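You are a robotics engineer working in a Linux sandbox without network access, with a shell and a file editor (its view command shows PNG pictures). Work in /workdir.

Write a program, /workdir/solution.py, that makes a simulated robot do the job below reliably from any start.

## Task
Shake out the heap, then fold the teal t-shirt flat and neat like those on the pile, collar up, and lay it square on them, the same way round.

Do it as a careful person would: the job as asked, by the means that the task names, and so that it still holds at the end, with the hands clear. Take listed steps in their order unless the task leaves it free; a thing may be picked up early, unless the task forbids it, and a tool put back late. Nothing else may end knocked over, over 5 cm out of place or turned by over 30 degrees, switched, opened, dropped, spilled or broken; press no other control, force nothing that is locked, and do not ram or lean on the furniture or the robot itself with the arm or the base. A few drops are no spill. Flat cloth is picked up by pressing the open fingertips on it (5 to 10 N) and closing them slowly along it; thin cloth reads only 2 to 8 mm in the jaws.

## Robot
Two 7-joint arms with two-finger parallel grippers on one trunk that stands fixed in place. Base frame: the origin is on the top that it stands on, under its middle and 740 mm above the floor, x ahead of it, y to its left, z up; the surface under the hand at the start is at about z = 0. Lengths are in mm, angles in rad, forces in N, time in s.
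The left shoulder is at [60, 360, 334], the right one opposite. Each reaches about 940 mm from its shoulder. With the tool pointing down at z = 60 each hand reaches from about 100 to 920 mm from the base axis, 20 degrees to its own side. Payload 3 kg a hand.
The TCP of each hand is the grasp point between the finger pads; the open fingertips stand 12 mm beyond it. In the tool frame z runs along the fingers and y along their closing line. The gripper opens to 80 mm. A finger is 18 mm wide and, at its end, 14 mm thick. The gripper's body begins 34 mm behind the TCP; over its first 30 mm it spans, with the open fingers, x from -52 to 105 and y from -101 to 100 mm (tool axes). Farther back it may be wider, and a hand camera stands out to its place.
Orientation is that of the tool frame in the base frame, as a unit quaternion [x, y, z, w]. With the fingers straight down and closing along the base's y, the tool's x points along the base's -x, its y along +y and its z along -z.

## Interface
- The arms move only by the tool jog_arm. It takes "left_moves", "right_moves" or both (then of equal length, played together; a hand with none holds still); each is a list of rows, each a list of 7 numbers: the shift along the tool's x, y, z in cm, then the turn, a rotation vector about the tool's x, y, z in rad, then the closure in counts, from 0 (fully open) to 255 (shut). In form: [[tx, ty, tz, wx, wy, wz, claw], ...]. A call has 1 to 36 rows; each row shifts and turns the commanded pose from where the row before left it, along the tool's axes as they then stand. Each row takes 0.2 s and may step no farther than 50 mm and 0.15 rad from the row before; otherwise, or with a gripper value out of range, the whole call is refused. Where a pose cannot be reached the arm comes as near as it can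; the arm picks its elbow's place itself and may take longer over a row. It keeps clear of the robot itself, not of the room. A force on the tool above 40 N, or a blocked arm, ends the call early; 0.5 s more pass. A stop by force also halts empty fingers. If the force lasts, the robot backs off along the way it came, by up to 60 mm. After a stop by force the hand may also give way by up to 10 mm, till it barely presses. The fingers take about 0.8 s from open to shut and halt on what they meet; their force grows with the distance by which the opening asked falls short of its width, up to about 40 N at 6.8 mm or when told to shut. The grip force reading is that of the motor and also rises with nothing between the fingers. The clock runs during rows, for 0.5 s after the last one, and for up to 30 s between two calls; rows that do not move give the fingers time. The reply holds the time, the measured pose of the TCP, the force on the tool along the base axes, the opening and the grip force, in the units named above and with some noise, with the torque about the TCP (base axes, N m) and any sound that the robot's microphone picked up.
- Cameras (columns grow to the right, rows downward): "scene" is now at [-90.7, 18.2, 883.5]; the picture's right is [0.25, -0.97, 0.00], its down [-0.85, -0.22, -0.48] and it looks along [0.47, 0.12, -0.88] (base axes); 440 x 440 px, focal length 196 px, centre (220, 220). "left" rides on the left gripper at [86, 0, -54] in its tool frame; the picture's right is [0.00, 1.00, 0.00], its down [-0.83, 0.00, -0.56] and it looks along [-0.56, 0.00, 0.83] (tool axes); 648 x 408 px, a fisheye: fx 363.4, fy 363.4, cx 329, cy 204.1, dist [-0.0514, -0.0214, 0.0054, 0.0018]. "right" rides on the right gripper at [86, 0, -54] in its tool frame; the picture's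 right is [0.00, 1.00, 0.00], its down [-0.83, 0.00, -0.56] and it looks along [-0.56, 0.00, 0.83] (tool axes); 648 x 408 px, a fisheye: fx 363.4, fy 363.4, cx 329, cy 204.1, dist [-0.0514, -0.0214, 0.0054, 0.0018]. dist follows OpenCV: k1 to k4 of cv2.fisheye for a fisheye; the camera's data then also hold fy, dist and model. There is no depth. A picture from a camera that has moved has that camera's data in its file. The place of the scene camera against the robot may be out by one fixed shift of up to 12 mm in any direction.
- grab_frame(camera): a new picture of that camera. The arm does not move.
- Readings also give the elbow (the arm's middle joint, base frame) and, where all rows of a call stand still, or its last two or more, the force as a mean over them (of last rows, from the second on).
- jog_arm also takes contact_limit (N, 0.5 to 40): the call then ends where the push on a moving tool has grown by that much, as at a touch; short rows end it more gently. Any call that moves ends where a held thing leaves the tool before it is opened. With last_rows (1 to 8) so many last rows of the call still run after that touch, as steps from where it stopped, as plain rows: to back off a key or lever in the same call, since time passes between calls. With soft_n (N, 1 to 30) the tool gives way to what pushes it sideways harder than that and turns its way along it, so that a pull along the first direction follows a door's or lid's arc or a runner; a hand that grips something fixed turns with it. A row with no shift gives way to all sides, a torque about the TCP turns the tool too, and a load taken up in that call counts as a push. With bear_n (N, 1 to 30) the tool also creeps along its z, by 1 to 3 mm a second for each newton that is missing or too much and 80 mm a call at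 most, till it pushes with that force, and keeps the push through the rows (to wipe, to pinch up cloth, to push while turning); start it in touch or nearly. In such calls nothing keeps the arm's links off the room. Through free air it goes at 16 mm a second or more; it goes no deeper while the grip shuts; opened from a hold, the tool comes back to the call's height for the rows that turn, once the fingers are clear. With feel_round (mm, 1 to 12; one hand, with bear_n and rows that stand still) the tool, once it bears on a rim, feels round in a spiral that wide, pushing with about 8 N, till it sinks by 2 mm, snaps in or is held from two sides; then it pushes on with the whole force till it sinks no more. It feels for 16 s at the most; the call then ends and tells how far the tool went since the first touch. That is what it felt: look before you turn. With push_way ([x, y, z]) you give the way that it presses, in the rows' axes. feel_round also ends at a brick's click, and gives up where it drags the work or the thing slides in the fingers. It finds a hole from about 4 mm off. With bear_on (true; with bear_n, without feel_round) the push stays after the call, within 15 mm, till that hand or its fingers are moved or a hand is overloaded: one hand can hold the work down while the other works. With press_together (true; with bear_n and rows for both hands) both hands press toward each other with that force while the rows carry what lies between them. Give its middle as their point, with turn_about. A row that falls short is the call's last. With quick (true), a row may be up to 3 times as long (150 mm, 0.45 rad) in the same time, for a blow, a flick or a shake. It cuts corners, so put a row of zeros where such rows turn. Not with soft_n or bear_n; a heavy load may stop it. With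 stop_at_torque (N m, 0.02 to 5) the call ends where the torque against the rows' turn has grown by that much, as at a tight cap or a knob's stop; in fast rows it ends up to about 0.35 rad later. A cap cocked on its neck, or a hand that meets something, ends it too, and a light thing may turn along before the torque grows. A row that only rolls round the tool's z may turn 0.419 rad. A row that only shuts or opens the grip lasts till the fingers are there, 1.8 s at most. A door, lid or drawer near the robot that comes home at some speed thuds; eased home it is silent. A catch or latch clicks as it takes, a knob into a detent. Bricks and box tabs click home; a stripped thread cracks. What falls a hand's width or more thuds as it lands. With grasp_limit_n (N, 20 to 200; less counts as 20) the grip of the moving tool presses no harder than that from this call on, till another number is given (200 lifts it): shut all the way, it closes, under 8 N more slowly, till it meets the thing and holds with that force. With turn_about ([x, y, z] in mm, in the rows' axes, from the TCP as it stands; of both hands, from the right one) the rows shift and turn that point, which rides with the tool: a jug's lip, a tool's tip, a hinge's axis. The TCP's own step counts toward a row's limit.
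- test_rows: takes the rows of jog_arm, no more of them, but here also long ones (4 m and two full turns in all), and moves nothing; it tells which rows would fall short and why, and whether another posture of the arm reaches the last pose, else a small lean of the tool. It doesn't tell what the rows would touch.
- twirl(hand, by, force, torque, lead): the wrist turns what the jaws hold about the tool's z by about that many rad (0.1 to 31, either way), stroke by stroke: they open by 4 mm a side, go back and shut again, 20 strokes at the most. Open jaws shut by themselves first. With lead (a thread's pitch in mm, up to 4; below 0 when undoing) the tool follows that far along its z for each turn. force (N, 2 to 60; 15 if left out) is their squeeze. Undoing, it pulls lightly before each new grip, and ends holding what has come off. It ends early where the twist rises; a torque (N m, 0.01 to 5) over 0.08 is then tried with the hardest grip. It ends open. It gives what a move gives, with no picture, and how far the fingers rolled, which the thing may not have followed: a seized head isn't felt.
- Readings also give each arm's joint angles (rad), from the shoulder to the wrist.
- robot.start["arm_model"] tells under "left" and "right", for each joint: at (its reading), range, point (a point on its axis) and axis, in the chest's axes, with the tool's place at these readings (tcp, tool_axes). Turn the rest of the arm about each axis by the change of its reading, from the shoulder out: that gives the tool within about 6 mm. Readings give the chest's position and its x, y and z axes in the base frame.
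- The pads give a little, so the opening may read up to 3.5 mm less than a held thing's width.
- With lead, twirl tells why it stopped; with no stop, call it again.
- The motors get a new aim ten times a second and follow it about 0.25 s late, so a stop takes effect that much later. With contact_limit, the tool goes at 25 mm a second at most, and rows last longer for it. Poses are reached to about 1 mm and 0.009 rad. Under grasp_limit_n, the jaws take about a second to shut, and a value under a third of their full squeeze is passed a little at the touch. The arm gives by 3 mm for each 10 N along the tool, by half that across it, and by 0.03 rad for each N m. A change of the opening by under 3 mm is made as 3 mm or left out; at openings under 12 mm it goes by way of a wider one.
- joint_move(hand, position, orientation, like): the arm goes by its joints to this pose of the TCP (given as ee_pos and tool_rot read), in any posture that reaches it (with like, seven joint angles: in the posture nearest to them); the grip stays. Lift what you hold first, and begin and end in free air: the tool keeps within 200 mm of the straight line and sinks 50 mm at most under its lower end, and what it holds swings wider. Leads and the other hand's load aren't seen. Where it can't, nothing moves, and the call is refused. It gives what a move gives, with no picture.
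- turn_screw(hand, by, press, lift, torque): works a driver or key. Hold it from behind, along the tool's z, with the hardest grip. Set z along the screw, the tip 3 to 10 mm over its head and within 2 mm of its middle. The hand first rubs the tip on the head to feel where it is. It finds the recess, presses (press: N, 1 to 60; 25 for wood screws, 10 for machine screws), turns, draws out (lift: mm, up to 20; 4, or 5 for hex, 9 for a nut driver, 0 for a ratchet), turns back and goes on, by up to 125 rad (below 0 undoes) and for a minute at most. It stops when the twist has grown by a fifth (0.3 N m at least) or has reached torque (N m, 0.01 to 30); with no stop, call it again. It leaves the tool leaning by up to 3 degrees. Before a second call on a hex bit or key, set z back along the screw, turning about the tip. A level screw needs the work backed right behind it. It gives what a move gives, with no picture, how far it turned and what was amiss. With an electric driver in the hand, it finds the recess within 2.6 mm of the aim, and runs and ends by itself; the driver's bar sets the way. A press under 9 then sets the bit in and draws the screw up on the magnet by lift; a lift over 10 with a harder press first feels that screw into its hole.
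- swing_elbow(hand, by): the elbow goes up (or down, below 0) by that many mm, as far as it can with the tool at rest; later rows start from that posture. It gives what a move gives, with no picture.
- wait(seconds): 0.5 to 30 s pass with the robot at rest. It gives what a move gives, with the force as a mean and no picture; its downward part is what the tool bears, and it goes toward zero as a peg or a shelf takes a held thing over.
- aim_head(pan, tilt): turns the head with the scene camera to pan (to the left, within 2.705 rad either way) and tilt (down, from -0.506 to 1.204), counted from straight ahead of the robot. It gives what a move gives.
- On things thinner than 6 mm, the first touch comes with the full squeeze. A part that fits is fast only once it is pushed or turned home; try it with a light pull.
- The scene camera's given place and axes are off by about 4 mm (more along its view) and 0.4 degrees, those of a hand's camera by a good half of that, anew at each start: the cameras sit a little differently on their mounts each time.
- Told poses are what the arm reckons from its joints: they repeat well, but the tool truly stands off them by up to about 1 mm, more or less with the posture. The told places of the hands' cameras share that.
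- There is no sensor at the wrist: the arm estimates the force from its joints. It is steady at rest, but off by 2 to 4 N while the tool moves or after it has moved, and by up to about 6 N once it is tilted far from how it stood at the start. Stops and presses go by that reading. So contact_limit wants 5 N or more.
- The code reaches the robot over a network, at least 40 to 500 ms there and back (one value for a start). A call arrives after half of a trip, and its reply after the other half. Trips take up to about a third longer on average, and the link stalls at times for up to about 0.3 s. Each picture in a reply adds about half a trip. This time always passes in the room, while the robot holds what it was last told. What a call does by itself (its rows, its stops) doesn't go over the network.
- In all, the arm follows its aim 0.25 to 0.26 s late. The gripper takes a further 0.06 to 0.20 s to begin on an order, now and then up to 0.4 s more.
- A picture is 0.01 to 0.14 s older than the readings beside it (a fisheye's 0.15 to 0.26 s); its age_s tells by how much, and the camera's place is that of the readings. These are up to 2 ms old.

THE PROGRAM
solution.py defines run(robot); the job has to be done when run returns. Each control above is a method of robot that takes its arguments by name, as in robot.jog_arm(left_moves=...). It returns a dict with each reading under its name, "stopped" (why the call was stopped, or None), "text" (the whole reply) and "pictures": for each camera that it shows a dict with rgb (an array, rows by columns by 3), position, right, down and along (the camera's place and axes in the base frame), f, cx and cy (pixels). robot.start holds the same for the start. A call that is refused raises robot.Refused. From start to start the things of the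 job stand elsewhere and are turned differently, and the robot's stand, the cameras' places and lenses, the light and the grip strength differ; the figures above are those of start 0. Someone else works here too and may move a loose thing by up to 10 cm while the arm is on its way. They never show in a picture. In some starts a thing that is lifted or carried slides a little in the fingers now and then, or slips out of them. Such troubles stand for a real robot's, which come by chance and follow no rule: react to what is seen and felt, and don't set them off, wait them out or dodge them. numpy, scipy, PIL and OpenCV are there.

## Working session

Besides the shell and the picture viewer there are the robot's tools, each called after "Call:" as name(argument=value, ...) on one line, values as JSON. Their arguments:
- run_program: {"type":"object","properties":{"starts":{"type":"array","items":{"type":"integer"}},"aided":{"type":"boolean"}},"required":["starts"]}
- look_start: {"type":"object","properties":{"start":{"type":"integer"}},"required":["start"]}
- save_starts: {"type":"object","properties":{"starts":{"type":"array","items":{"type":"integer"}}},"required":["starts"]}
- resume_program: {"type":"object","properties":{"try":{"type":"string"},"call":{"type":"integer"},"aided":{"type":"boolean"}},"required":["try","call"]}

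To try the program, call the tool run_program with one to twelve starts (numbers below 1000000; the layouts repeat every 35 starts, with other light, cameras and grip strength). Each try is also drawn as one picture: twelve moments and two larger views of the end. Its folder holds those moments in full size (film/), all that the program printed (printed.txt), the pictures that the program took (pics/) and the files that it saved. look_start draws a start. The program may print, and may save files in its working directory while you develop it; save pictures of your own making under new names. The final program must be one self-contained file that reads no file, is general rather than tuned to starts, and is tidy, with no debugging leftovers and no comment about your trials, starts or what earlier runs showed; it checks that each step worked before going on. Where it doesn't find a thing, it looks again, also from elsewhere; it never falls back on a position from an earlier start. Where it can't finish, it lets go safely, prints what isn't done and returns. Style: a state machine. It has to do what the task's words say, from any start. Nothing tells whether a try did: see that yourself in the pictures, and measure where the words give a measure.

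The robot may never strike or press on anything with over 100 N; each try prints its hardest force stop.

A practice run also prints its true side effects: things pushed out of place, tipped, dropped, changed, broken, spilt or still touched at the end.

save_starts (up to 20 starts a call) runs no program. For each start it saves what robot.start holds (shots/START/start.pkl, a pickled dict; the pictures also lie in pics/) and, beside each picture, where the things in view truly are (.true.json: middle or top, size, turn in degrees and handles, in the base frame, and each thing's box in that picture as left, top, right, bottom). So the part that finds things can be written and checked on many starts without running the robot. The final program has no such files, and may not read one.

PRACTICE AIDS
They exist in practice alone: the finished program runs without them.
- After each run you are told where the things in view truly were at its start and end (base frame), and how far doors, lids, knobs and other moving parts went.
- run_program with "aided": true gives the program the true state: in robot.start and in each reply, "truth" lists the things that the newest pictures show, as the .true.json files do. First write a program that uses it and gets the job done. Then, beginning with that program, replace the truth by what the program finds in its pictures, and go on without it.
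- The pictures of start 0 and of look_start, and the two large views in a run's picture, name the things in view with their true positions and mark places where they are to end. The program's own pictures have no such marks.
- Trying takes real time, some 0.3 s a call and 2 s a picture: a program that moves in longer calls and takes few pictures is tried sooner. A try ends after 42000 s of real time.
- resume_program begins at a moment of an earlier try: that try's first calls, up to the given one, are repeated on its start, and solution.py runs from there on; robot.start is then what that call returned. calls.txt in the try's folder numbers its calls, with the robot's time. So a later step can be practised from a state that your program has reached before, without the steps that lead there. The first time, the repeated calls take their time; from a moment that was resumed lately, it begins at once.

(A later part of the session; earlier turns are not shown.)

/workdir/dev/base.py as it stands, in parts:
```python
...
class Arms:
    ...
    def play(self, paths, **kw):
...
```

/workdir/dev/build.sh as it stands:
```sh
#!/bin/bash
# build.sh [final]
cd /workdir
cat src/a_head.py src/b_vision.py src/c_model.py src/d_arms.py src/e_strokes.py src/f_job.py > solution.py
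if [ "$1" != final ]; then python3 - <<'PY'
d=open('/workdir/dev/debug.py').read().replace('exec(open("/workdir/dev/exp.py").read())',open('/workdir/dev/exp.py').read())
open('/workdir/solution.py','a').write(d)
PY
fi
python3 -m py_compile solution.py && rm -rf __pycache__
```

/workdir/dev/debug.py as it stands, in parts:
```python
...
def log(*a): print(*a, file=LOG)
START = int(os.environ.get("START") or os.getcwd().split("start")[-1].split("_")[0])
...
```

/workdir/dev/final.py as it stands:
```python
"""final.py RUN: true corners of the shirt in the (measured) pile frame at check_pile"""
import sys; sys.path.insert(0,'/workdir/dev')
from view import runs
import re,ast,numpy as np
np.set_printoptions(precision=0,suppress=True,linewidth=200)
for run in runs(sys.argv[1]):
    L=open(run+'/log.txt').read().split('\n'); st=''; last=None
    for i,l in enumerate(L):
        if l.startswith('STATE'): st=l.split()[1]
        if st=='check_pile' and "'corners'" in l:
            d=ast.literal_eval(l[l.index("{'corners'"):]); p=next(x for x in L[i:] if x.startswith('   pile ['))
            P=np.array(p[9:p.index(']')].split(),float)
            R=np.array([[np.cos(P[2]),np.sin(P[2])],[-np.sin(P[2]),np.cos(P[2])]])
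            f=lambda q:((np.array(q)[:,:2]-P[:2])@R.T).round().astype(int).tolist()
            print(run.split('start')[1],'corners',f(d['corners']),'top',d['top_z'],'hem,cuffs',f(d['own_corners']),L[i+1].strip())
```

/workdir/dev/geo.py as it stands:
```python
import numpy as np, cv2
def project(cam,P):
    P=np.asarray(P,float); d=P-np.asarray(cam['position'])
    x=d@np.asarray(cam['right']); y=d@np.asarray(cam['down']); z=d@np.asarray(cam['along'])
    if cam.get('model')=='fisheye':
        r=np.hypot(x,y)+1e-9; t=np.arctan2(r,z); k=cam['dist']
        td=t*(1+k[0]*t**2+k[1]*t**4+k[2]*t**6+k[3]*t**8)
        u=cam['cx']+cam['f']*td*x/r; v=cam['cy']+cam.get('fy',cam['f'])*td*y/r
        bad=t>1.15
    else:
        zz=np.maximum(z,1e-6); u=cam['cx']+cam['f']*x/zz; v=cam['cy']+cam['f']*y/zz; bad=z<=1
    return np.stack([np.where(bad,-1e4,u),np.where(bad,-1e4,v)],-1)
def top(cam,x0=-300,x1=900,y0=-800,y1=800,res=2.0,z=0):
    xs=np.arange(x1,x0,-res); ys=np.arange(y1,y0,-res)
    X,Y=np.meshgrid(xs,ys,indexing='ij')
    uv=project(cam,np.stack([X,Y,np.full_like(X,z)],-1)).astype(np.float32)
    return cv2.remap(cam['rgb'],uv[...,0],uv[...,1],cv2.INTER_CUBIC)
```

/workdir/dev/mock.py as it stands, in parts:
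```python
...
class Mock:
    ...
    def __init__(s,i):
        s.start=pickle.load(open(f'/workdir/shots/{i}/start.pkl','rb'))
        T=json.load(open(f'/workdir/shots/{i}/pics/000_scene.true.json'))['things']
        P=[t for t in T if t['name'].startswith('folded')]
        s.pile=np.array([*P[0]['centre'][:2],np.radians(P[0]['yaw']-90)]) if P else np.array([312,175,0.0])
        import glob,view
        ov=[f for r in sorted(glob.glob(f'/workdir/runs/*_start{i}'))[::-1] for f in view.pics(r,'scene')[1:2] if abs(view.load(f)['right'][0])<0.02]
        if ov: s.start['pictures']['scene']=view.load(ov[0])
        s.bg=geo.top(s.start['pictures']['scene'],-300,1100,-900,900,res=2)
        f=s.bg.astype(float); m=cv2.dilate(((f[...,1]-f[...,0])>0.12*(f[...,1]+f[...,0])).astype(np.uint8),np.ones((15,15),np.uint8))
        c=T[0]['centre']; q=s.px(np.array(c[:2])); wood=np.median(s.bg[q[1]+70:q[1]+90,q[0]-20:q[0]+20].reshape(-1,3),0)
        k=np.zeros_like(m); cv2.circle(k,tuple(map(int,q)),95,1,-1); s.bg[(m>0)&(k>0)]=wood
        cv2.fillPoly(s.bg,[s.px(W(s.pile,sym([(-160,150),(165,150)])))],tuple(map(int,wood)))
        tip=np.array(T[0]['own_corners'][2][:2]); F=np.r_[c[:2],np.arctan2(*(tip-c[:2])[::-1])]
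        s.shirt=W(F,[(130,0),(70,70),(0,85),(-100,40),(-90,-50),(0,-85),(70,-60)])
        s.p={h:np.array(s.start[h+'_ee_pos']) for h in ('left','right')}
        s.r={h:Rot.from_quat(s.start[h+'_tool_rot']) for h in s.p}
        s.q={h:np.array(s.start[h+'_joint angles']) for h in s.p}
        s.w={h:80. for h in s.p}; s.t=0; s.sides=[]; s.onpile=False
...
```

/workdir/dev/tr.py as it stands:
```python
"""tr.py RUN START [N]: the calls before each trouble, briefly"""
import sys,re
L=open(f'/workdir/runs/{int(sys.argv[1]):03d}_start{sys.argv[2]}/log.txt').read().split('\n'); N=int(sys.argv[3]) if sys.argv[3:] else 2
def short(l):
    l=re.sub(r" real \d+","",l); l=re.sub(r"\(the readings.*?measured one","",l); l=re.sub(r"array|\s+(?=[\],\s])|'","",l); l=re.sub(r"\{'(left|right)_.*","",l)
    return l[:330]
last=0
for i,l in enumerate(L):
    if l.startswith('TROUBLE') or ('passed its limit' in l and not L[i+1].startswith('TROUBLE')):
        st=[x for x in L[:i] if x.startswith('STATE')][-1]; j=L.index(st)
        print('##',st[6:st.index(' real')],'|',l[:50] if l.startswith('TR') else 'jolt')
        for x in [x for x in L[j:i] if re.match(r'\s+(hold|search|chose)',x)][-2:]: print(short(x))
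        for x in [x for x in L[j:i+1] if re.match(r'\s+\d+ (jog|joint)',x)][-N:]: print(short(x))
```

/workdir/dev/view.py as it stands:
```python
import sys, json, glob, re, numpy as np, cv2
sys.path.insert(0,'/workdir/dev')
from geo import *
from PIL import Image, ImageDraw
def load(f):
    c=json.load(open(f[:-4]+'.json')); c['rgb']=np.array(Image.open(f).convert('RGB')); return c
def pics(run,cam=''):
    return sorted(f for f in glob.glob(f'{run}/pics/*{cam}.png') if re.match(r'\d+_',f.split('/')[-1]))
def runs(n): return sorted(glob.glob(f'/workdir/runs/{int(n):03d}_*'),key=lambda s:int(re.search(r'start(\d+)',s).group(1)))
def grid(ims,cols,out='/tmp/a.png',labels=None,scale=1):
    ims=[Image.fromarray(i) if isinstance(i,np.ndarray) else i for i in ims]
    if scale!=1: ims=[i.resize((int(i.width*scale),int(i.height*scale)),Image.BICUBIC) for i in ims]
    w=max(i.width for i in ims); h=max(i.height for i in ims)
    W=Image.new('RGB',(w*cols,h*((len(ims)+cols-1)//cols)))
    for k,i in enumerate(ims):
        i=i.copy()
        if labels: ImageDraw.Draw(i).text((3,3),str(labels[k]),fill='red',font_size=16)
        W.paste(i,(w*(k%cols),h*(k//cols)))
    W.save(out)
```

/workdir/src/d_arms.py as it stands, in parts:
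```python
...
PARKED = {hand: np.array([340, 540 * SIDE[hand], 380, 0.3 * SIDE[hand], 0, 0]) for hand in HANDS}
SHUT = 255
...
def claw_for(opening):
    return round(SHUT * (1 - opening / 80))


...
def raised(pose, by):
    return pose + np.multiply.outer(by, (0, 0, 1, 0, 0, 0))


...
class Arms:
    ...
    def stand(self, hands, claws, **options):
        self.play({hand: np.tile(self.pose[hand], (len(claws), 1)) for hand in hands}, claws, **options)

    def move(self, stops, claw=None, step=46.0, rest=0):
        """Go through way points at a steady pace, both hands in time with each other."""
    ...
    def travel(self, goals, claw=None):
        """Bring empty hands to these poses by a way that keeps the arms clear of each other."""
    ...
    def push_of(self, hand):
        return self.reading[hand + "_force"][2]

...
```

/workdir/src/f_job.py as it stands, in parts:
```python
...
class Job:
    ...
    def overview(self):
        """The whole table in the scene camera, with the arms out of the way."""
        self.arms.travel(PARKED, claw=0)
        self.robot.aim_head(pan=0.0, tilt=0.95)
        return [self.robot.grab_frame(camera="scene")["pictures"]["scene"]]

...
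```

```bash
cd /workdir && ls runs/020_start*/*.png; python3 dev/final.py 20; for s in 70 105; do echo == $s; python3 dev/tr.py 20 $s 2 | tail -n +4 | cut -c1-330; done; grep -h "sides\|packet \[\|onpile" runs/020_start{0,35,70,105}/log.txt | cut -c1-140
```

```text
runs/020_start0/film.png
runs/020_start105/film.png
runs/020_start35/film.png
runs/020_start70/film.png
0 corners [[112, -86], [111, 84], [-107, 45], [-78, -105]] top 95.0 hem,cuffs [[-75, -73], [-54, 40], [-22, 69], [-36, -3]] truepile [581.0, 197.0] 102.0
35 corners [[117, -82], [112, 84], [-90, 86], [-77, -108]] top 88.0 hem,cuffs [[-61, -84], [-36, 53], [-14, -45], [-33, 4]] truepile [597.0, 157.0] 105.0
70 corners [[107, -86], [111, 90], [-89, 100], [-93, -85]] top 88.0 hem,cuffs [[-65, -37], [-74, 96], [2, 0], [-26, 12]] truepile [589.0, 153.0] 103.0
105 corners [[117, -76], [119, 90], [-73, 108], [-100, -79]] top 93.0 hem,cuffs [[-100, -69], [-85, 61], [-27, 42], [21, 37]] truepile [573.0, 200.0] 101.0
== 70
## test call 0 t 0.0 | TROUBLE a hand fell short of its way
 7 jog 2 t 22.9 (r, [300, -255, 98], 36.0, [-2, -1, -1], q, [1.3, -0.3, -1.1, 3.0, -0.6, 0.6, 0.5]) 
 8 jog 13 t 28.1 (r, [292, -255, 96], 36.0, [0, 0, -1], q, [-0.6, -1.2, 1.6, 3.0, 1.6, 1.2, 0.6]) {right hand out of reach, approached as far as the arm can: row 13 (row 13: joint 4 at its end (1 is at the shoulder); short by 2.0 mm and 0.122 rad)}
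## turn_over call 61 t 163.2 | TROUBLE stopped in row 1 (right hand): the force o
 search [654.33 73.58 3.44] 24.9 cpu 6.4
 hold [32.7] {left: ([293.75, -32.66, 16., -1.22, 0., 0.]), right: ([ 372.02, -300.41, 16., -1.22, 0.4, 0.])}
 77 jog 1 t 189.0 (l, [293, -33, 15], 29.7, [-1, 1, 4], q, [0.8, 0.5, 0.2, 2.5, -0.4, 0.2, 0.1]) (r, [374, -305, 18], 30.0, [0, 0, 1], q, [-0.2, 0.3, 0.3, 2.8, 1.0, 0.4, 0.3]) 
 78 jog 1 t 190.1 stopped in row 1 (right hand): the force on the tool passed its limit at 51 N (l, [293, -33, 15], 29.7, [-1, 1, 3], q, [0.8, 0.5, 0.2, 2.5, -0.4, 0.2, 0.1]) (r, [374, -305, 18], 30.0, [0, -1, 1], q, [-0.2, 0.3, 0.3, 2.8, 1.1, 0.3, 0.3]) 
## turn_over call 475 t 1074.7 | TROUBLE stopped in row 1 (right hand): the force o
 chose [ 332.28 -167.63 0.3] 27.3 {left: ([ 579.94, -255.68, 16., -1.58, -0.17, -0.]), right: ([ 387.83, -445.98, 16., 0.78, 0., 0.])}
 488 jog 1 t 1093.3 (l, [580, -256, 16], 30.0, [1, 0, 2], q, [0.8, 1.3, 0.2, 0.9, -0.0, 0.9, -0.7]) 
 489 jog 1 t 1094.4 stopped in row 1 (right hand): the force on the tool passed its limit at 53 N (l, [580, -255, 16], 30.0, [1, 0, 3], q, [0.8, 1.3, 0.2, 0.9, -0.0, 0.9, -0.7]) 
## turn_over call 660 t 1464.9 | TROUBLE a hand fell short of its way
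 search [ 574.1 -140.92 -2.76] 6.2 cpu 6.2
 hold [22.81] {left: ([ 307.28, -271.35, 16., 0.62, 0., 0.]), right: ([ 538.46, -101.57, 16., 0.62, 0.4, 0.])}
 664 jog 5 t 1491.2 (l, [307, -272, 15], 2.6, [1, 1, 7], q, [1.4, 0.9, -0.2, 1.6, 0.2, 0.7, 1.7]) (r, [538, -101, 17], 3.0, [-2, 0, 8], q, [-0.1, 0.8, 0.6, 1.9, -0.6, 1.1, 0.3]) 
 665 jog 20 t 1494.3 (l, [236, -249, 217], 2.6, [0, 1, 0], q, [0.9, 0.4, 0.4, 1.9, -0.2, 0.9, 1.7]) (r, [504, -173, 222], 3.0, [0, 0, -1], q, [0.4, 0.2, -0.1, 2.1, 0.1, 1.3, 0.1]) {left hand out of reach, approached as far as the arm can: row 5 (row 5: the arm would meet the other arm; short by 7.0 mm and 0.017 rad)}
== 105
## fold_side call 96 t 253.2 | jolt
 hold [37.61] {left: ([546.89, 154.27, 16., 0.37, 0., 0.]), right: ([285.18, -28.63, 16., 0.37, 0., 0.])}
 98 jog 3 t 258.5 (l, [547, 154, 21], 35.8, [-1, 0, 2], q, [0.2, 0.6, 0.2, 2.2, -0.3, 0.4, 1.0]) (r, [284, -29, 21], 36.0, [-2, 1, 0], q, [0.7, 0.4, 0.2, 2.7, -0.4, 0.1, 0.9]) 
 99 jog 6 t 260.5 stopped in row 6 (right hand): the force on the tool passed its limit at 62 N (l, [547, 154, 16], 35.8, [0, 0, 2], q, [0.2, 0.6, 0.2, 2.2, -0.3, 0.3, 1.0]) (r, [285, -28, 16], 36.0, [0, 1, 0], q, [0.7, 0.4, 0.2, 2.6, -0.5, 0.1, 1.0]) 
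## fold_side call 96 t 253.2 | jolt
 hold [37.61] {left: ([546.89, 154.27, 16., 0.37, 0., 0.]), right: ([285.18, -28.63, 16., 0.37, 0., 0.])}
 99 jog 6 t 260.5 stopped in row 6 (right hand): the force on the tool passed its limit at 62 N (l, [547, 154, 16], 35.8, [0, 0, 2], q, [0.2, 0.6, 0.2, 2.2, -0.3, 0.3, 1.0]) (r, [285, -28, 16], 36.0, [0, 1, 0], q, [0.7, 0.4, 0.2, 2.6, -0.5, 0.1, 1.0]) 
 100 jog 6 t 262.4 stopped in row 6 (right hand): the force on the tool passed its limit at 57 N (l, [548, 154, 15], 35.8, [-1, 1, 2], q, [0.2, 0.6, 0.2, 2.2, -0.3, 0.3, 1.0]) (r, [285, -28, 15], 36.0, [0, 0, 0], q, [0.7, 0.4, 0.2, 2.6, -0.5, 0.1, 1.0]) 
## fold_side call 96 t 253.2 | jolt
 hold [37.61] {left: ([546.89, 154.27, 16., 0.37, 0., 0.]), right: ([285.18, -28.63, 16., 0.37, 0., 0.])}
 100 jog 6 t 262.4 stopped in row 6 (right hand): the force on the tool passed its limit at 57 N (l, [548, 154, 15], 35.8, [-1, 1, 2], q, [0.2, 0.6, 0.2, 2.2, -0.3, 0.3, 1.0]) (r, [285, -28, 15], 36.0, [0, 0, 0], q, [0.7, 0.4, 0.2, 2.6, -0.5, 0.1, 1.0]) 
 101 jog 6 t 264.1 stopped in row 5 (right hand): the force on the tool passed its limit at 48 N (l, [548, 154, 15], 35.8, [-1, 1, 3], q, [0.2, 0.6, 0.2, 2.2, -0.3, 0.3, 1.0]) (r, [285, -28, 14], 36.0, [0, 0, 3], q, [0.7, 0.4, 0.2, 2.6, -0.5, 0.1, 1.0]) 
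## fold_side call 96 t 253.2 | jolt
 hold [37.61] {left: ([546.89, 154.27, 16., 0.37, 0., 0.]), right: ([285.18, -28.63, 16., 0.37, 0., 0.])}
 101 jog 6 t 264.1 stopped in row 5 (right hand): the force on the tool passed its limit at 48 N (l, [548, 154, 15], 35.8, [-1, 1, 3], q, [0.2, 0.6, 0.2, 2.2, -0.3, 0.3, 1.0]) (r, [285, -28, 14], 36.0, [0, 0, 3], q, [0.7, 0.4, 0.2, 2.6, -0.5, 0.1, 1.0]) 
 102 jog 5 t 267.6 stopped in row 4 (right hand): the force on the tool passed its limit at 51 N (l, [549, 153, 15], 3.2, [1, 1, 2], q, [0.2, 0.6, 0.2, 2.2, -0.3, 0.3, 0.9]) (r, [286, -28, 16], 3.5, [1, 2, 1], q, [0.7, 0.4, 0.2, 2.6, -0.4, 0.1, 0.9]) 
## fold_half call 117 t 321.8 | TROUBLE stopped in row 3 (left hand): the arm was 
 hold [16.94] {left: ([ 306.73, -116.07, 19., -1.19, -0.17, -0.]), right: ([ 347.83, -245.81, 19., 1.95, 0., 0.])}
 121 jog 1 t 332.2 (l, [307, -115, 110], 80.0, [0, 2, -1], q, [1.1, 0.3, 0.0, 2.4, 0.1, 0.3, -0.1]) (r, [348, -245, 110], 80.0, [1, 0, -1], q, [0.7, -0.2, -0.3, 3.0, -0.2, 0.3, -1.4]) 
 122 jog 3 t 333.8 stopped in row 3 (left hand): the arm was blocked (arm near the other arm); the commanded pose is now the measured one (l, [307, -116, 70], 42.0, [1, 1, 0], q, [1.1, 0.4, 0.0, 2.4, 0.1, 0.2, -0.2]) (r, [348, -245, 71], 42.0, [2, 0, -2], q, [0.7, 0.0, -0.3, 3.0, 0.1, 0.1, -1.6]) {left hand out of reach, approac
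## fold_half call 128 t 346.6 | TROUBLE a hand fell short of its way
 hold [1.68] {left: ([ 306.46, -115.38, 19., -1.19, -0.17, -0.]), right: ([ 348.52, -245.54, 19., 1.95, 0., 0.])}
 132 jog 1 t 358.3 (l, [306, -116, 109], 80.0, [0, 2, 1], q, [1.1, 0.3, 0.0, 2.4, 0.1, 0.3, -0.1]) (r, [349, -246, 110], 79.5, [0, 1, 1], q, [0.7, -0.2, -0.3, 3.0, -0.2, 0.3, -1.5]) 
 133 jog 3 t 359.5 (l, [306, -114, 45], 42.0, [1, 0, 2], q, [1.1, 0.5, 0.0, 2.4, 0.1, 0.1, -0.2]) (r, [349, -246, 24], 41.5, [-1, 2, 0], q, [0.4, 0.3, 0.0, 2.9, 0.3, -0.0, -1.8]) {left hand out of reach, approached as far as the arm can: row 3 (row 3: the arm would meet the other arm; short by 20.0 mm and 0.0 rad)}
STATE check_sides call 69 t 195.0 real 1092
STATE check_sides call 78 t 223.6 real 1268
STATE check_sides call 71 t 180.0 real 1011
STATE check_sides call 81 t 215.2 real 1197
STATE check_sides call 94 t 222.7 real 1320
STATE check_sides call 104 t 255.7 real 1506
STATE check_sides call 113 t 281.9 real 1660
STATE check_sides call 362 t 816.8 real 4410
STATE check_sides call 372 t 845.6 real 4509
STATE check_sides call 106 t 278.8 real 1611
STATE check_sides call 115 t 313.9 real 1828
STATE check_sides call 126 t 343.2 real 1850
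STATE check_sides call 266 t 699.7 real 3162
STATE check_sides call 276 t 729.2 real 3256
```

View /workdir/runs/020_start105/film.png

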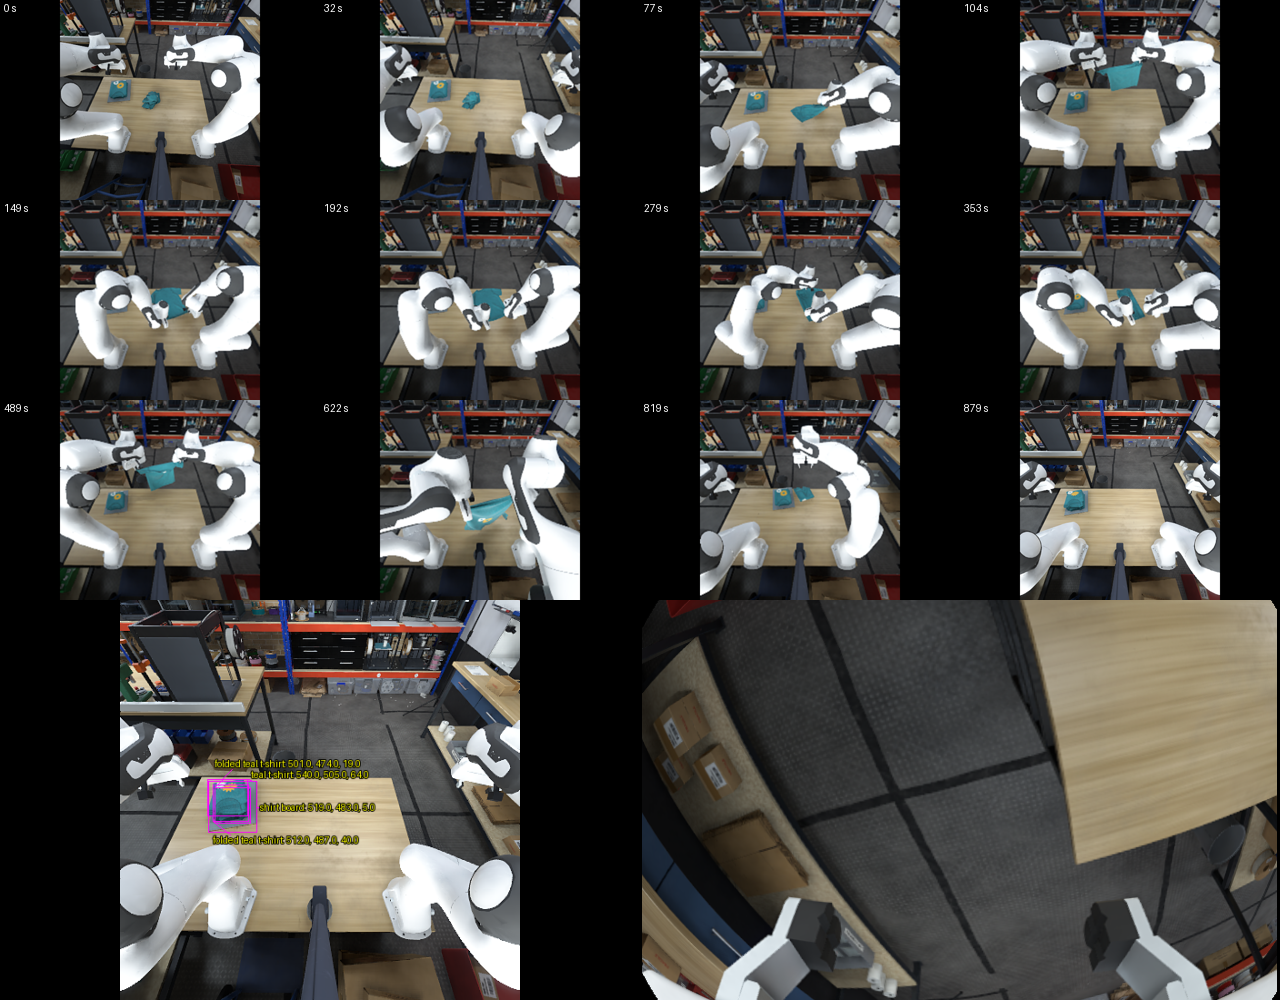

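```bash
cd /workdir && grep -l test_rows runs/*/log.txt runs/*/calls.txt | head; grep -h -A3 test_rows runs/*/log.txt | cut -c1-500 | head -20; grep -h "out of reach" runs/01[5-9]_*/log.txt runs/020*/log.txt | sed 's/.*approached as far as the arm can.: //; s/row [0-9]*//g; s/short by.*//' | sort | uniq -c | sort -rn | head; cat dev/kin.py
```

```text
runs/010_start10/log.txt
runs/010_start12/log.txt
runs/010_start3/log.txt
runs/010_start4/log.txt
runs/010_start5/log.txt
runs/010_start7/log.txt
runs/010_start9/log.txt
runs/004_start0/calls.txt
runs/008_start12/calls.txt
runs/008_start15/calls.txt
   23 test_rows left hand would fall short: row 3 (row 3: the arm would meet the robot's body; short by 160.0 mm and 0.0 rad; no clear posture reaches the last pose from here; it does with the tool turned by [-0.262, 0.0, 0.0] rad about the base axes)
right hand would fall short: row 3 (row 3: joint 1 at its end (1 is at the shoulder); short by 407.0 mm and 0.0 rad; no clear posture reaches the last pose from here)
{'stopped': None, 'text': "left hand would fall short: row 3 (row 3: the arm would meet the robot's body; short by 160.0 mm and 0.0 rad; no clear posture reaches the last pose from here; it does with the tool turned by [-0.262, 0.0, 0.0] rad about the base axes)\nright hand would fall short: row 3 (row 3: joint 1 at its end (1 is at the shoulder); short by 407.0 mm and 0.0 rad; no clear posture reaches the last pose from here)", 'left hand would fall short': "row 3 (row 3: the arm would meet the
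   24 test_rows every row is in reach
{'stopped': None, 'text': 'every row is in reach', 'every row is in reach': '', 'pictures': {}}
   25 jog 12 real 2 t 67.1  ('l', [500, 620, 269], 80.1, [2, 2, 0], 'q', [-2.3, 0.2, 1.8, 2.3, -0.2, 0.9, -0.1]) ('r', [499, -620, 270], 80.1, [0, 1, -1], 'q', [-2.3, 0.2, 1.8, 2.3, -0.2, 0.9, -0.1]) 
   26 joint_move {'hand': 'left', 'position': [499.8, 620.0, 269.3], 'orientation': [-0.146, 0.989, -0.003, 0.001], 'like': [0.5, -0.2, 0, 2.2, 0, 1.0, 0]}
--
   23 test_rows left hand would fall short: row 3 (row 3: the arm would meet the other arm; short by 400.0 mm and 0.0 rad; no clear posture reaches the last pose from here)
right hand would fall short: row 3 (row 3: joint 2, 4 at its end (1 is at the shoulder); short by 531.0 mm and 0.0 rad; another posture of the arm reaches the last pose)
{'stopped': None, 'text': 'left hand would fall short: row 3 (row 3: the arm would meet the other arm; short by 400.0 mm and 0.0 rad; no clear posture reaches the last pose from here)\nright hand would fall short: row 3 (row 3: joint 2, 4 at its end (1 is at the shoulder); short by 531.0 mm and 0.0 rad; another posture of the arm reaches the last pose)', 'left hand would fall short': 'row 3 (row 3: the arm would meet the other arm; short by 400.0 mm and 0.0 rad; no clear posture reaches the last
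   24 test_rows every row is in reach
{'stopped': None, 'text': 'every row is in reach', 'every row is in reach': '', 'pictures': {}}
   25 jog 25 real 4 t 81.6  ('l', [339, 539, 380], 79.9, [2, 0, 0], 'q', [-1.0, -0.8, 0.4, 2.6, 0.3, 1.3, -0.5]) ('r', [339, -539, 381], 79.9, [0, 1, 1], 'q', [-0.9, -0.7, 0.3, 2.6, 0.2, 1.3, -0.4]) 
   26 joint_move {'hand': 'left', 'position': [338.7, 538.6, 379.8], 'orientation': [-0.151, 0.989, -0.002, 0.001], 'like': [0.5, -0.2, 0, 2.2, 0, 1.0, 0]}
--
   23 test_rows left hand would fall short: row 2, 3 (row 2: the arm would meet the other arm; short by 293.0 mm and 0.0 rad; no clear posture reaches the last pose from here)
right hand would fall short: row 2 (row 2: the arm would meet the other arm; short by 291.0 mm and 0.0 rad; no clear posture reaches the last pose from here)
{'stopped': None, 'text': 'left hand would fall short: row 2, 3 (row 2: the arm would meet the other arm; short by 293.0 mm and 0.0 rad; no clear posture reaches the last pose from here)\nright hand would fall short: row 2 (row 2: the arm would meet the other arm; short by 291.0 mm and 0.0 rad; no clear posture reaches the last pose from here)', 'left hand would fall short': 'row 2, 3 (row 2: the arm would meet the other arm; short by 293.0 mm and 0.0 rad; no clear posture reaches the last pose 
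   24 test_rows every row is in reach
     21 ' (: the arm would meet the other arm; 
     12 " (: the arm would meet the robot's body; 
     10 ' (: joint 4 at its end (1 is at the shoulder); 
      2 ' (: joint 2, 4 at its end (1 is at the shoulder); 
      1 " (: the arm can't take that pose from this posture; 
import numpy as np, pickle
from scipy.spatial.transform import Rotation as Rot
M=pickle.load(open('/workdir/shots/0/start.pkl','rb'))['arm_model']
CH=np.array([0,0,334.])
def rod(a,t):
    K=np.array([[0,-a[2],a[1]],[a[2],0,-a[0]],[-a[1],a[0],0]]); return np.eye(3)+np.sin(t)*K+(1-np.cos(t))*K@K
def fk(h,q):
    m=M[h]; R=np.eye(3); t=np.zeros(3); P=[];A=[]
    for i in range(7):
        a=np.array(m['axis'][i]); a/=np.linalg.norm(a); p=np.array(m['point'][i])
        P.append(R@p+t+CH); A.append(R@a)
        Ri=rod(a,q[i]-m['at'][i]); t=R@(p-Ri@p)+t; R=R@Ri
    return R@np.array(m['tcp'])+t+CH, R@np.array(m['tool_axes']).T, np.array(P), np.array(A)
def ik(h,p,R,q=None,it=80):
    m=M[h]; lo,hi=np.array(m['range']).T
    q=np.array(m['at'] if q is None else q,float)
    for _ in range(it):
        x,Q,P,A=fk(h,q)
        e=np.r_[(p-x)/500,Rot.from_matrix(R.as_matrix()@Q.T).as_rotvec()]
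        if np.linalg.norm(e)<1e-3: break
        J=np.vstack([np.cross(A,x-P).T/500,A.T])
        e=e*min(1,0.3/np.linalg.norm(e))
        dq=J.T@np.linalg.solve(J@J.T+1e-3*np.eye(6),e)
        N=np.eye(7)-np.linalg.pinv(J)@J; g=np.zeros(7); g[2]=-0.3*q[2]; g[4]=-0.1*q[4]; dq=dq+N@g
        bad=((q+dq<lo)|(q+dq>hi))
        if bad.any():
            J[:,bad]=0; dq=J.T@np.linalg.solve(J@J.T+1e-3*np.eye(6),e)
        q=np.clip(q+dq,lo,hi)
    x,Q,P,A=fk(h,q)
    return q,np.linalg.norm(p-x),Rot.from_matrix(R.as_matrix()@Q.T).magnitude()
```

```bash
cd /workdir && cat > /tmp/st.py <<'E'
import glob,re,collections
C=collections.Counter(); T=collections.Counter()
for f in glob.glob('/workdir/runs/01[89]_*/log.txt')+glob.glob('/workdir/runs/020_*/log.txt'):
    if 'start11/' in f: continue
    S=[]
    for l in open(f):
        if l.startswith('STATE'): S.append(l.split()[1])
        if l.startswith('TROUBLE'): T[(S[-1],re.sub(r'row \d+|left|right','',l[8:60].strip())[:45])]+=1; S.append('!')
    S=[s for s in S if s not in('assess','recover','check_sides','check_packet','check_pile')]
    for a,b in zip(S,S[1:]): C[(a,b)]+=1
for k,v in sorted(C.items()): print(k,v,end='; ')
print(); [print(k,v) for k,v in sorted(T.items())]
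E
python3 /tmp/st.py; find runs -name "*.png" | grep -v film | head -30 | tr '\n' ' '
```

```text
('!', 'carry') 2; ('!', 'fold_half') 3; ('!', 'fold_side') 3; ('!', 'pick_up') 9; ('!', 'shake') 4; ('!', 'survey') 4; ('bring_pile', 'bring_pile') 3; ('bring_pile', 'carry') 15; ('carry', '!') 3; ('carry', 'return_pile') 16; ('carry', 'take_off') 4; ('fold_half', '!') 4; ('fold_half', 'bring_pile') 15; ('fold_half', 'carry') 6; ('fold_side', '!') 3; ('fold_side', 'fold_half') 22; ('fold_side', 'fold_side') 24; ('fold_side', 'pick_up') 2; ('fold_side', 'tuck') 1; ('make_room', 'shake') 9; ('pick_up', 'make_room') 9; ('pick_up', 'shake') 38; ('regrip', 'pick_up') 4; ('regrip', 'spread') 12; ('regrip', 'turn_over') 7; ('shake', 'take_far_tip') 53; ('spread', '!') 8; ('spread', 'regrip') 23; ('spread', 'turn_over') 32; ('survey', 'pick_up') 27; ('take_far_tip', 'spread') 52; ('take_off', 'return_pile') 2; ('take_off', 'shake') 2; ('test', '!') 4; ('tuck', 'pick_up') 1; ('turn_over', '!') 5; ('turn_over', 'fold_side') 25; ('turn_over', 'pick_up') 4; ('turn_over', 'turn_over') 29; 
('carry', 'the arms cannot reach') 3
('fold_half', 'a hand fell short of its way') 2
('fold_half', 'stopped in  ( hand): the arm was blocked (a') 2
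('fold_side', 'stopped in  ( hand): the force on the tool') 3
('spread', 'a hand fell short of its way') 3
('spread', 'stopped in  ( hand): the held thing ') 3
('spread', 'the arms cannot reach') 2
('test', 'a hand fell short of its way') 4
('turn_over', 'a hand fell short of its way') 1
('turn_over', 'stopped in  ( hand): the force on the tool') 3
('turn_over', 'the  hand has no cloth') 1
runs/019_start28/side_1.png runs/019_start8/side_1.png runs/019_start21/side_1.png runs/019_start6/side_1.png runs/019_start22/side_1.png runs/019_start20/side_1.png runs/019_start13/side_1.png runs/019_start24/side_1.png 
```

```bash
cd /workdir && cat > dev/exp.py <<'E'
def stop(job, state, history): return True
def setup(job):
    def ov():
        pickle.dump(job.overview()[0], open("overview.pkl", "wb"))
    def test():
        a = job.arms; r = job.robot
        depth = {3: 1.0, 4: 2.0, 5: 3.0}[START]
        a.travel(PARKED, claw=0)
        for x, y, yaw, lean in ((300, -255, 0.3, 0.2), (330, -210, 0.0, 0.2), (360, -200, 0.5, 0.0), (374, -305, -1.2, 0.4), (388, -446, 0.78, 0), (230, -30, 0.37, 0), (600, -250, 0, 0)):
          try:
            pose = np.array([x, y, 18 + 6 * lean, yaw, lean, 0])
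            a.move({"right": [raised(pose, 80)]}, claw_for(36)); a.move({"right": [pose]}, step=30.0)
            out = []
            try:
                a.play({"right": raised(a.pose["right"], -0.3 * np.arange(1, 37))}, contact_limit=6)
            except Trouble as t:
                out.append(("J" + str(t)[-5:] if "limit" in str(t) else "c", a.reading["right_ee_pos"][2], a.push_of("right")))
            try:
                a.play({"right": raised(a.pose["right"], -depth * np.array([0.25, 0.5, 0.75, 1, 1]))}); out.append(a.push_of("right"))
                a.stand(["right"], [*np.linspace(claw_for(36), SHUT, 4), SHUT])
            except Trouble as t: out.append("J" + str(t)[-5:])
            print(x, y, out, a.reading["right_ee_pos"][2], a.push_of("right"))
            a.move({"right": [raised(pose, 80)]}, claw_for(36))
          except Trouble as t: print(x, y, str(t)[:30])
    return test if START in (3, 4, 5) else ov
E
dev/build.sh
```

```text
(no output)
```

Call:
run_program(starts=[3,4,5,1,2,11,21,27,30], aided=true)

```text
start 3: the program ran to its end; ended at 107 s after 43 calls; force stops 2, the hardest at 40 N; side effects: none; picture: runs/021_start3/film.png
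truly, at the start (base frame, mm): teal t-shirt middle [411.0, -26.0, 32.0], its own corners (two of the hem, then the upper outer ends) [[489.0, -45.0, 1.0], [417.0, -32.0, 1.0], [392.0, 83.0, 1.0], [442.0, -116.0, 1.0]], the middle of its top edge [338.0, 20.0, 5.0], 21% lying open; folded teal t-shirt middle [458.0, 379.0, 40.0], turned 83.0 degrees; folded teal t-shirt middle [448.0, 382.0, 19.0], turned 81.0 degrees; shirt board middle [465.0, 373.0, 5.0], turned 82.0 degrees
truly, at the end (base frame, mm): teal t-shirt middle [411.0, -26.0, 32.0], its own corners (two of the hem, then the upper outer ends) [[489.0, -45.0, 1.0], [417.0, -32.0, 1.0], [392.0, 83.0, 1.0], [442.0, -116.0, 1.0]], the middle of its top edge [338.0, 20.0, 5.0], 21% lying open; folded teal t-shirt middle [458.0, 379.0, 40.0], turned 83.0 degrees; folded teal t-shirt middle [448.0, 382.0, 19.0], turned 81.0 degrees; shirt board middle [465.0, 373.0, 5.0], turned 82.0 degrees
300 -255 [('c', 13.8, 1.8), 7.0] 14.0 5.4
330 -210 [('Jd one', 13.9, 1.0), 4.5] 13.8 5.0
360 -200 [('c', 12.5, 0.7), 4.6] 12.4 5.6
374 -305 [('c', 15.0, 2.7), 2.5] 14.8 5.4
388 -446 [('c', 12.5, 1.3), 4.3] 12.3 5.3
230 -30 [('c', 12.3, 1.4), 4.8, 'Jd one'] 12.2 -0.7
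600 -250 [('c', 12.3, 0.8), 2.5] 12.2 2.2
test

start 4: the program ran to its end; ended at 111 s after 43 calls; force stops 1, the hardest at 52 N; side effects: none; picture: runs/021_start4/film.png
truly, at the start (base frame, mm): teal t-shirt middle [438.0, -189.0, 32.0], its own corners (two of the hem, then the upper outer ends) [[516.0, -173.0, 1.0], [445.0, -191.0, 1.0], [376.0, -98.0, 1.0], [503.0, -257.0, 1.0]], the middle of its top edge [352.0, -177.0, 5.0], 21% lying open; folded teal t-shirt middle [512.0, 204.0, 40.0], turned 110.0 degrees; folded teal t-shirt middle [504.0, 194.0, 19.0], turned 107.0 degrees; shirt board middle [520.0, 202.0, 5.0], turned 108.0 degrees
truly, at the end (base frame, mm): teal t-shirt middle [438.0, -191.0, 27.0], its own corners (two of the hem, then the upper outer ends) [[516.0, -173.0, 1.0], [445.0, -191.0, 1.0], [376.0, -98.0, 1.0], [503.0, -258.0, 1.0]], the middle of its top edge [351.0, -177.0, 4.0], 21% lying open
300 -255 [('c', 13.8, 1.1), 10.0] 13.7 9.2
330 -210 [('c', 13.9, 2.0), 9.9] 13.8 8.5
360 -200 [('c', 18.2, 5.2), 8.2] 17.4 8.3
374 -305 [('c', 14.8, -0.2), 6.8] 14.5 5.3
388 -446 [('c', 12.3, 1.0), 7.1] 12.0 6.4
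230 -30 [('c', 12.5, 0.9), 6.2, 'Jd one'] 12.4 -0.9
600 -250 [('c', 12.6, 0.4), 5.5] 12.5 5.5
test

start 5: the program ran to its end; ended at 119 s after 43 calls; force stops 2, the hardest at 48 N; side effects: none; picture: runs/021_start5/film.png
truly, at the start (base frame, mm): teal t-shirt middle [373.0, 26.0, 32.0], its own corners (two of the hem, then the upper outer ends) [[449.0, 3.0, 1.0], [378.0, 20.0, 1.0], [360.0, 136.0, 1.0], [398.0, -65.0, 1.0]], the middle of its top edge [302.0, 76.0, 5.0], 21% lying open; folded teal t-shirt middle [435.0, 383.0, 40.0], turned 103.0 degrees; folded teal t-shirt middle [424.0, 371.0, 19.0], turned 100.0 degrees; shirt board middle [442.0, 380.0, 5.0], turned 102.0 degrees
truly, at the end (base frame, mm): teal t-shirt middle [373.0, 26.0, 32.0], its own corners (two of the hem, then the upper outer ends) [[449.0, 3.0, 1.0], [378.0, 20.0, 1.0], [360.0, 136.0, 1.0], [398.0, -65.0, 1.0]], the middle of its top edge [302.0, 76.0, 5.0], 21% lying open; folded teal t-shirt middle [435.0, 383.0, 40.0], turned 103.0 degrees; folded teal t-shirt middle [424.0, 371.0, 19.0], turned 100.0 degrees; shirt board middle [442.0, 380.0, 5.0], turned 102.0 degrees
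300 -255 [('c', 13.9, 1.5), 14.9] 13.8 16.5
330 -210 [('c', 13.7, 2.1), 12.6] 13.7 12.8
360 -200 [('c', 12.5, 2.2), 12.0] 12.3 12.0
374 -305 [('c', 14.6, 1.2), 12.3] 14.6 13.0
388 -446 [('c', 12.3, 1.8), 11.5, 'Jd one'] 12.3 1.3
230 -30 [('c', 12.4, 1.7), 11.6, 'Jd one'] 12.3 0.3
600 -250 [('c', 12.2, 1.5), 8.9] 12.1 9.6
test

start 1: the program ran to its end; ended at 5 s after 3 calls; force stops 0; side effects: none; picture: runs/021_start1/film.png
truly, at the start (base frame, mm): teal t-shirt middle [275.0, -82.0, 32.0], its own corners (two of the hem, then the upper outer ends) [[350.0, -105.0, 1.0], [280.0, -88.0, 1.0], [263.0, 28.0, 1.0], [299.0, -173.0, 1.0]], the middle of its top edge [204.0, -31.0, 5.0], 21% lying open; folded teal t-shirt middle [560.0, 90.0, 40.0], turned 44.0 degrees; folded teal t-shirt middle [552.0, 96.0, 19.0], turned 41.0 degrees; shirt board middle [561.0, 82.0, 5.0], turned 42.0 degrees
truly, at the end (base frame, mm): teal t-shirt middle [275.0, -82.0, 32.0], its own corners (two of the hem, then the upper outer ends) [[350.0, -105.0, 1.0], [280.0, -88.0, 1.0], [263.0, 28.0, 1.0], [299.0, -173.0, 1.0]], the middle of its top edge [204.0, -31.0, 5.0], 21% lying open
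ov

start 2: the program ran to its end; ended at 5 s after 3 calls; force stops 0; side effects: none; picture: runs/021_start2/film.png
truly, at the start (base frame, mm): teal t-shirt middle [322.0, 14.0, 32.0], its own corners (two of the hem, then the upper outer ends) [[370.0, -50.0, 1.0], [323.0, 6.0, 1.0], [377.0, 110.0, 1.0], [289.0, -75.0, 1.0]], the middle of its top edge [294.0, 96.0, 5.0], 21% lying open; folded teal t-shirt middle [542.0, 146.0, 40.0], turned 33.0 degrees; folded teal t-shirt middle [537.0, 154.0, 19.0], turned 30.0 degrees; shirt board middle [542.0, 138.0, 5.0], turned 32.0 degrees
truly, at the end (base frame, mm): teal t-shirt middle [322.0, 14.0, 32.0], its own corners (two of the hem, then the upper outer ends) [[370.0, -50.0, 1.0], [323.0, 6.0, 1.0], [377.0, 110.0, 1.0], [289.0, -75.0, 1.0]], the middle of its top edge [294.0, 96.0, 5.0], 21% lying open
ov

start 11: the program ran to its end; ended at 6 s after 3 calls; force stops 0; side effects: none; picture: runs/021_start11/film.png
truly, at the start (base frame, mm): teal t-shirt middle [233.0, -135.0, 32.0], its own corners (two of the hem, then the upper outer ends) [[312.0, -142.0, 1.0], [239.0, -139.0, 1.0], [198.0, -30.0, 1.0], [276.0, -219.0, 1.0]], the middle of its top edge [153.0, -100.0, 5.0], 20% lying open
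truly, at the end (base frame, mm): teal t-shirt middle [233.0, -135.0, 32.0], its own corners (two of the hem, then the upper outer ends) [[312.0, -142.0, 1.0], [239.0, -139.0, 1.0], [198.0, -30.0, 1.0], [276.0, -219.0, 1.0]], the middle of its top edge [153.0, -100.0, 5.0], 20% lying open
ov

start 21: the program ran to its end; ended at 5 s after 3 calls; force stops 0; side effects: none; picture: runs/021_start21/film.png
truly, at the start (base frame, mm): teal t-shirt middle [294.0, 10.0, 32.0], its own corners (two of the hem, then the upper outer ends) [[358.0, -37.0, 1.0], [297.0, 3.0, 1.0], [319.0, 118.0, 1.0], [288.0, -84.0, 1.0]], the middle of its top edge [244.0, 81.0, 5.0], 21% lying open; folded teal t-shirt middle [555.0, 192.0, 40.0], turned 53.0 degrees; folded teal t-shirt middle [539.0, 192.0, 19.0], turned 51.0 degrees; shirt board middle [557.0, 184.0, 5.0], turned 52.0 degrees
truly, at the end (base frame, mm): teal t-shirt middle [294.0, 10.0, 32.0], its own corners (two of the hem, then the upper outer ends) [[358.0, -37.0, 1.0], [297.0, 3.0, 1.0], [319.0, 118.0, 1.0], [288.0, -84.0, 1.0]], the middle of its top edge [244.0, 81.0, 5.0], 21% lying open
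ov

start 27: the program ran to its end; ended at 6 s after 3 calls; force stops 0; side effects: none; picture: runs/021_start27/film.png
truly, at the start (base frame, mm): teal t-shirt middle [276.0, 43.0, 32.0], its own corners (two of the hem, then the upper outer ends) [[340.0, -4.0, 1.0], [279.0, 36.0, 1.0], [301.0, 150.0, 1.0], [269.0, -51.0, 1.0]], the middle of its top edge [226.0, 114.0, 5.0], 20% lying open; folded teal t-shirt middle [539.0, 212.0, 40.0], turned 48.0 degrees; folded teal t-shirt middle [527.0, 216.0, 19.0], turned 46.0 degrees; shirt board middle [541.0, 204.0, 5.0], turned 47.0 degrees
truly, at the end (base frame, mm): teal t-shirt middle [276.0, 43.0, 32.0], its own corners (two of the hem, then the upper outer ends) [[340.0, -4.0, 1.0], [279.0, 36.0, 1.0], [301.0, 150.0, 1.0], [269.0, -51.0, 1.0]], the middle of its top edge [226.0, 114.0, 5.0], 20% lying open
ov

start 30: the program ran to its end; ended at 5 s after 3 calls; force stops 0; side effects: none; picture: runs/021_start30/film.png
truly, at the start (base frame, mm): teal t-shirt middle [341.0, 103.0, 32.0], its own corners (two of the hem, then the upper outer ends) [[418.0, 124.0, 1.0], [348.0, 101.0, 1.0], [273.0, 190.0, 1.0], [410.0, 39.0, 1.0]], the middle of its top edge [254.0, 109.0, 5.0], 20% lying open; folded teal t-shirt middle [395.0, 525.0, 40.0], turned 71.0 degrees; folded teal t-shirt middle [385.0, 523.0, 19.0], turned 68.0 degrees; shirt board middle [400.0, 518.0, 5.0], turned 70.0 degrees
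truly, at the end (base frame, mm): teal t-shirt middle [341.0, 103.0, 32.0], its own corners (two of the hem, then the upper outer ends) [[418.0, 124.0, 1.0], [348.0, 101.0, 1.0], [273.0, 190.0, 1.0], [410.0, 39.0, 1.0]], the middle of its top edge [254.0, 109.0, 5.0], 20% lying open; folded teal t-shirt middle [395.0, 525.0, 40.0], turned 71.0 degrees; folded teal t-shirt middle [385.0, 523.0, 19.0], turned 68.0 degrees; shirt board middle [400.0, 518.0, 5.0], turned 70.0 degrees
ov
```

```bash
cd /workdir && mkdir -p ov && for s in 1 2 11 21 27 30; do cp runs/021_start$s/overview.pkl ov/$s.pkl; done
python3 - <<'E'
import re
p='/workdir/dev/mock.py'; t=open(p).read()
a=t.index("        import glob,view"); b=t.index("        s.bg=")
t=t[:a]+"        if os.path.exists(f'/workdir/ov/{i}.pkl'): s.start['pictures']['scene']=pickle.load(open(f'/workdir/ov/{i}.pkl','rb'))\n"+t[b:]
open(p,'w').write(t)
E
grep -H "   sides\|   packet \[\|onpile" runs/019_start*/log.txt | sed 's/runs.019_start//; s/.log.txt//' | cut -c1-120
python3 - <<'E'
import glob,re,collections
C=collections.Counter()
for f in glob.glob('/workdir/runs/01[6789]_*/log.txt')+glob.glob('/workdir/runs/020_*/log.txt'):
    S=[l.split()[1] for l in open(f) if l.startswith('STATE')]
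    s=' '.join(x for x in S if x not in('assess',))
    for m in re.finditer(r'(\w+) ((?:turn_over )+)(\w+)',s):
        if m.group(1)!='turn_over': C[(m.group(1),m.group(2).count('turn'),m.group(3))]+=1
for k,v in sorted(C.items()): print(k,v)
E
```

```text
13:   sides [1] [[76, 73, 66, 67, 68], [158, 162, 165, 226, 176]] collar [[430, 46], [423, -46]]
13:   sides [1] [[79, 74, 72, 73, 74], [157, 155, 157, 224, 182]] collar [[429, 48], [432, -48]]
13:   sides [1, -1] [[83, 80, 78, 77, 76], [82, 84, 86, 90, 88]] collar [[430, 48], [430, -48]]
13:   packet [212. 178.]
13:   packet [211. 179.]
13:   onpile [-102.  -93.] [125. 100.] print [ 0. 12.]
2:   sides [1] [[80, 87, 92, 94, 94], [156, 158, 154, 209, 181]] collar [[438, 59], [436, -23]]
2:   sides [1] [[78, 85, 89, 93, 92], [155, 158, 154, 212, 166]] collar [[434, 47], [431, -26]]
2:   sides [1] [[78, 85, 89, 92, 92], [155, 158, 155, 212, 166]] collar [[435, 49], [432, -24]]
20:   sides [1] [[80, 80, 78, 75, 77], [159, 160, 165, 231, 206]] collar [[439, 45], [428, -45]]
20:   sides [1, -1] [[84, 86, 84, 89, 97], [84, 86, 84, 83, 83]] collar [[436, 51], [426, -22]]
20:   packet [218. 185.]
20:   onpile [-103. -102.] [115. 115.] print [ 2. -2.]
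21:   sides [1] [[84, 85, 84, 82, 84], [157, 157, 159, 222, 192]] collar [[436, 58], [412, -82]]
21:   sides [1, -1] [[85, 87, 86, 83, 82], [85, 86, 86, 85, 87]] collar [[436, 58], [414, -16]]
21:   packet [224. 183.]
21:   packet [223. 183.]
21:   onpile [-106.  -98.] [117.  92.] print [-0. -0.]
22:   sides [1] [[77, 81, 83, 84, 87], [158, 157, 157, 217, 183]] collar [[427, 53], [429, -31]]
22:   sides [1, -1] [[78, 80, 78, 76, 75], [83, 88, 93, 97, 100]] collar [[433, 47], [425, -47]]
22:   packet [214. 178.]
22:   packet [215. 179.]
22:   onpile [-101.  -96.] [120.  95.] print [6. 4.]
24:   sides [1] [[74, 72, 69, 67, 67], [162, 164, 168, 231, 199]] collar [[442, 45], [433, -46]]
24:   sides [1] [[89, 86, 84, 84, 85], [157, 157, 156, 185, 186]] collar [[431, 52], [421, -17]]
24:   sides [1, -1] [[82, 82, 82, 82, 82], [83, 82, 81, 77, 91]] collar [[434, 50], [424, -17]]
24:   packet [216. 176.]
24:   packet [216. 176.]
24:   onpile [-104.  -87.] [119.  97.] print [-4.  3.]
28:   sides [1] [[79, 81, 81, 83, 81], [160, 160, 163, 229, 197]] collar [[433, 47], [437, -48]]
28:   sides [1, -1] [[84, 85, 85, 85, 81], [83, 85, 90, 91, 93]] collar [[431, 48], [432, -48]]
28:   sides [1, -1] [[83, 85, 86, 86, 83], [83, 84, 89, 90, 93]] collar [[431, 48], [433, -48]]
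28:   packet [215. 184.]
28:   packet [215. 185.]
28:   packet [215. 186.]
28:   onpile [-104. -100.] [120. 102.] print [ 3. -7.]
30:   sides [1] [[78, 77, 80, 77, 75], [159, 156, 157, 229, 181]] collar [[422, 18], [432, -46]]
30:   sides [1, -1] [[82, 83, 85, 82, 79], [81, 83, 84, 83, 82]] collar [[425, 20], [432, -41]]
30:   packet [215. 175.]
30:   packet [215. 176.]
30:   packet [214. 175.]
30:   packet [214. 176.]
6:   sides [1] [[77, 78, 79, 79, 81], [160, 156, 161, 188, 184]] collar [[435, 46], [432, -46]]
6:   sides [1, -1] [[82, 83, 82, 81, 82], [85, 86, 91, 94, 99]] collar [[435, 46], [429, -46]]
6:   packet [212. 186.]
6:   packet [212. 187.]
6:   onpile [-101.  -94.] [123.  98.] print [5. 9.]
8:   sides [1] [[76, 80, 79, 78, 78], [159, 162, 167, 233, 193]] collar [[437, 46], [430, -47]]
8:   sides [1, -1] [[85, 88, 86, 82, 79], [90, 89, 93, 92, 96]] collar [[435, 47], [426, -47]]
8:   packet [214. 188.]
8:   packet [214. 188.]
8:   onpile [-100.  -93.] [120.  98.] print [3. 7.]
('regrip', 1, 'pick_up') 4
('regrip', 1, 'recover') 2
('regrip', 3, 'turn_over') 1
('spread', 1, 'fold_side') 20
('spread', 2, 'recover') 1
('spread', 3, 'fold_side') 4
('spread', 3, 'recover') 2
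('spread', 3, 'turn_over') 2
('spread', 4, 'fold_side') 1
('spread', 4, 'turn_over') 1
```

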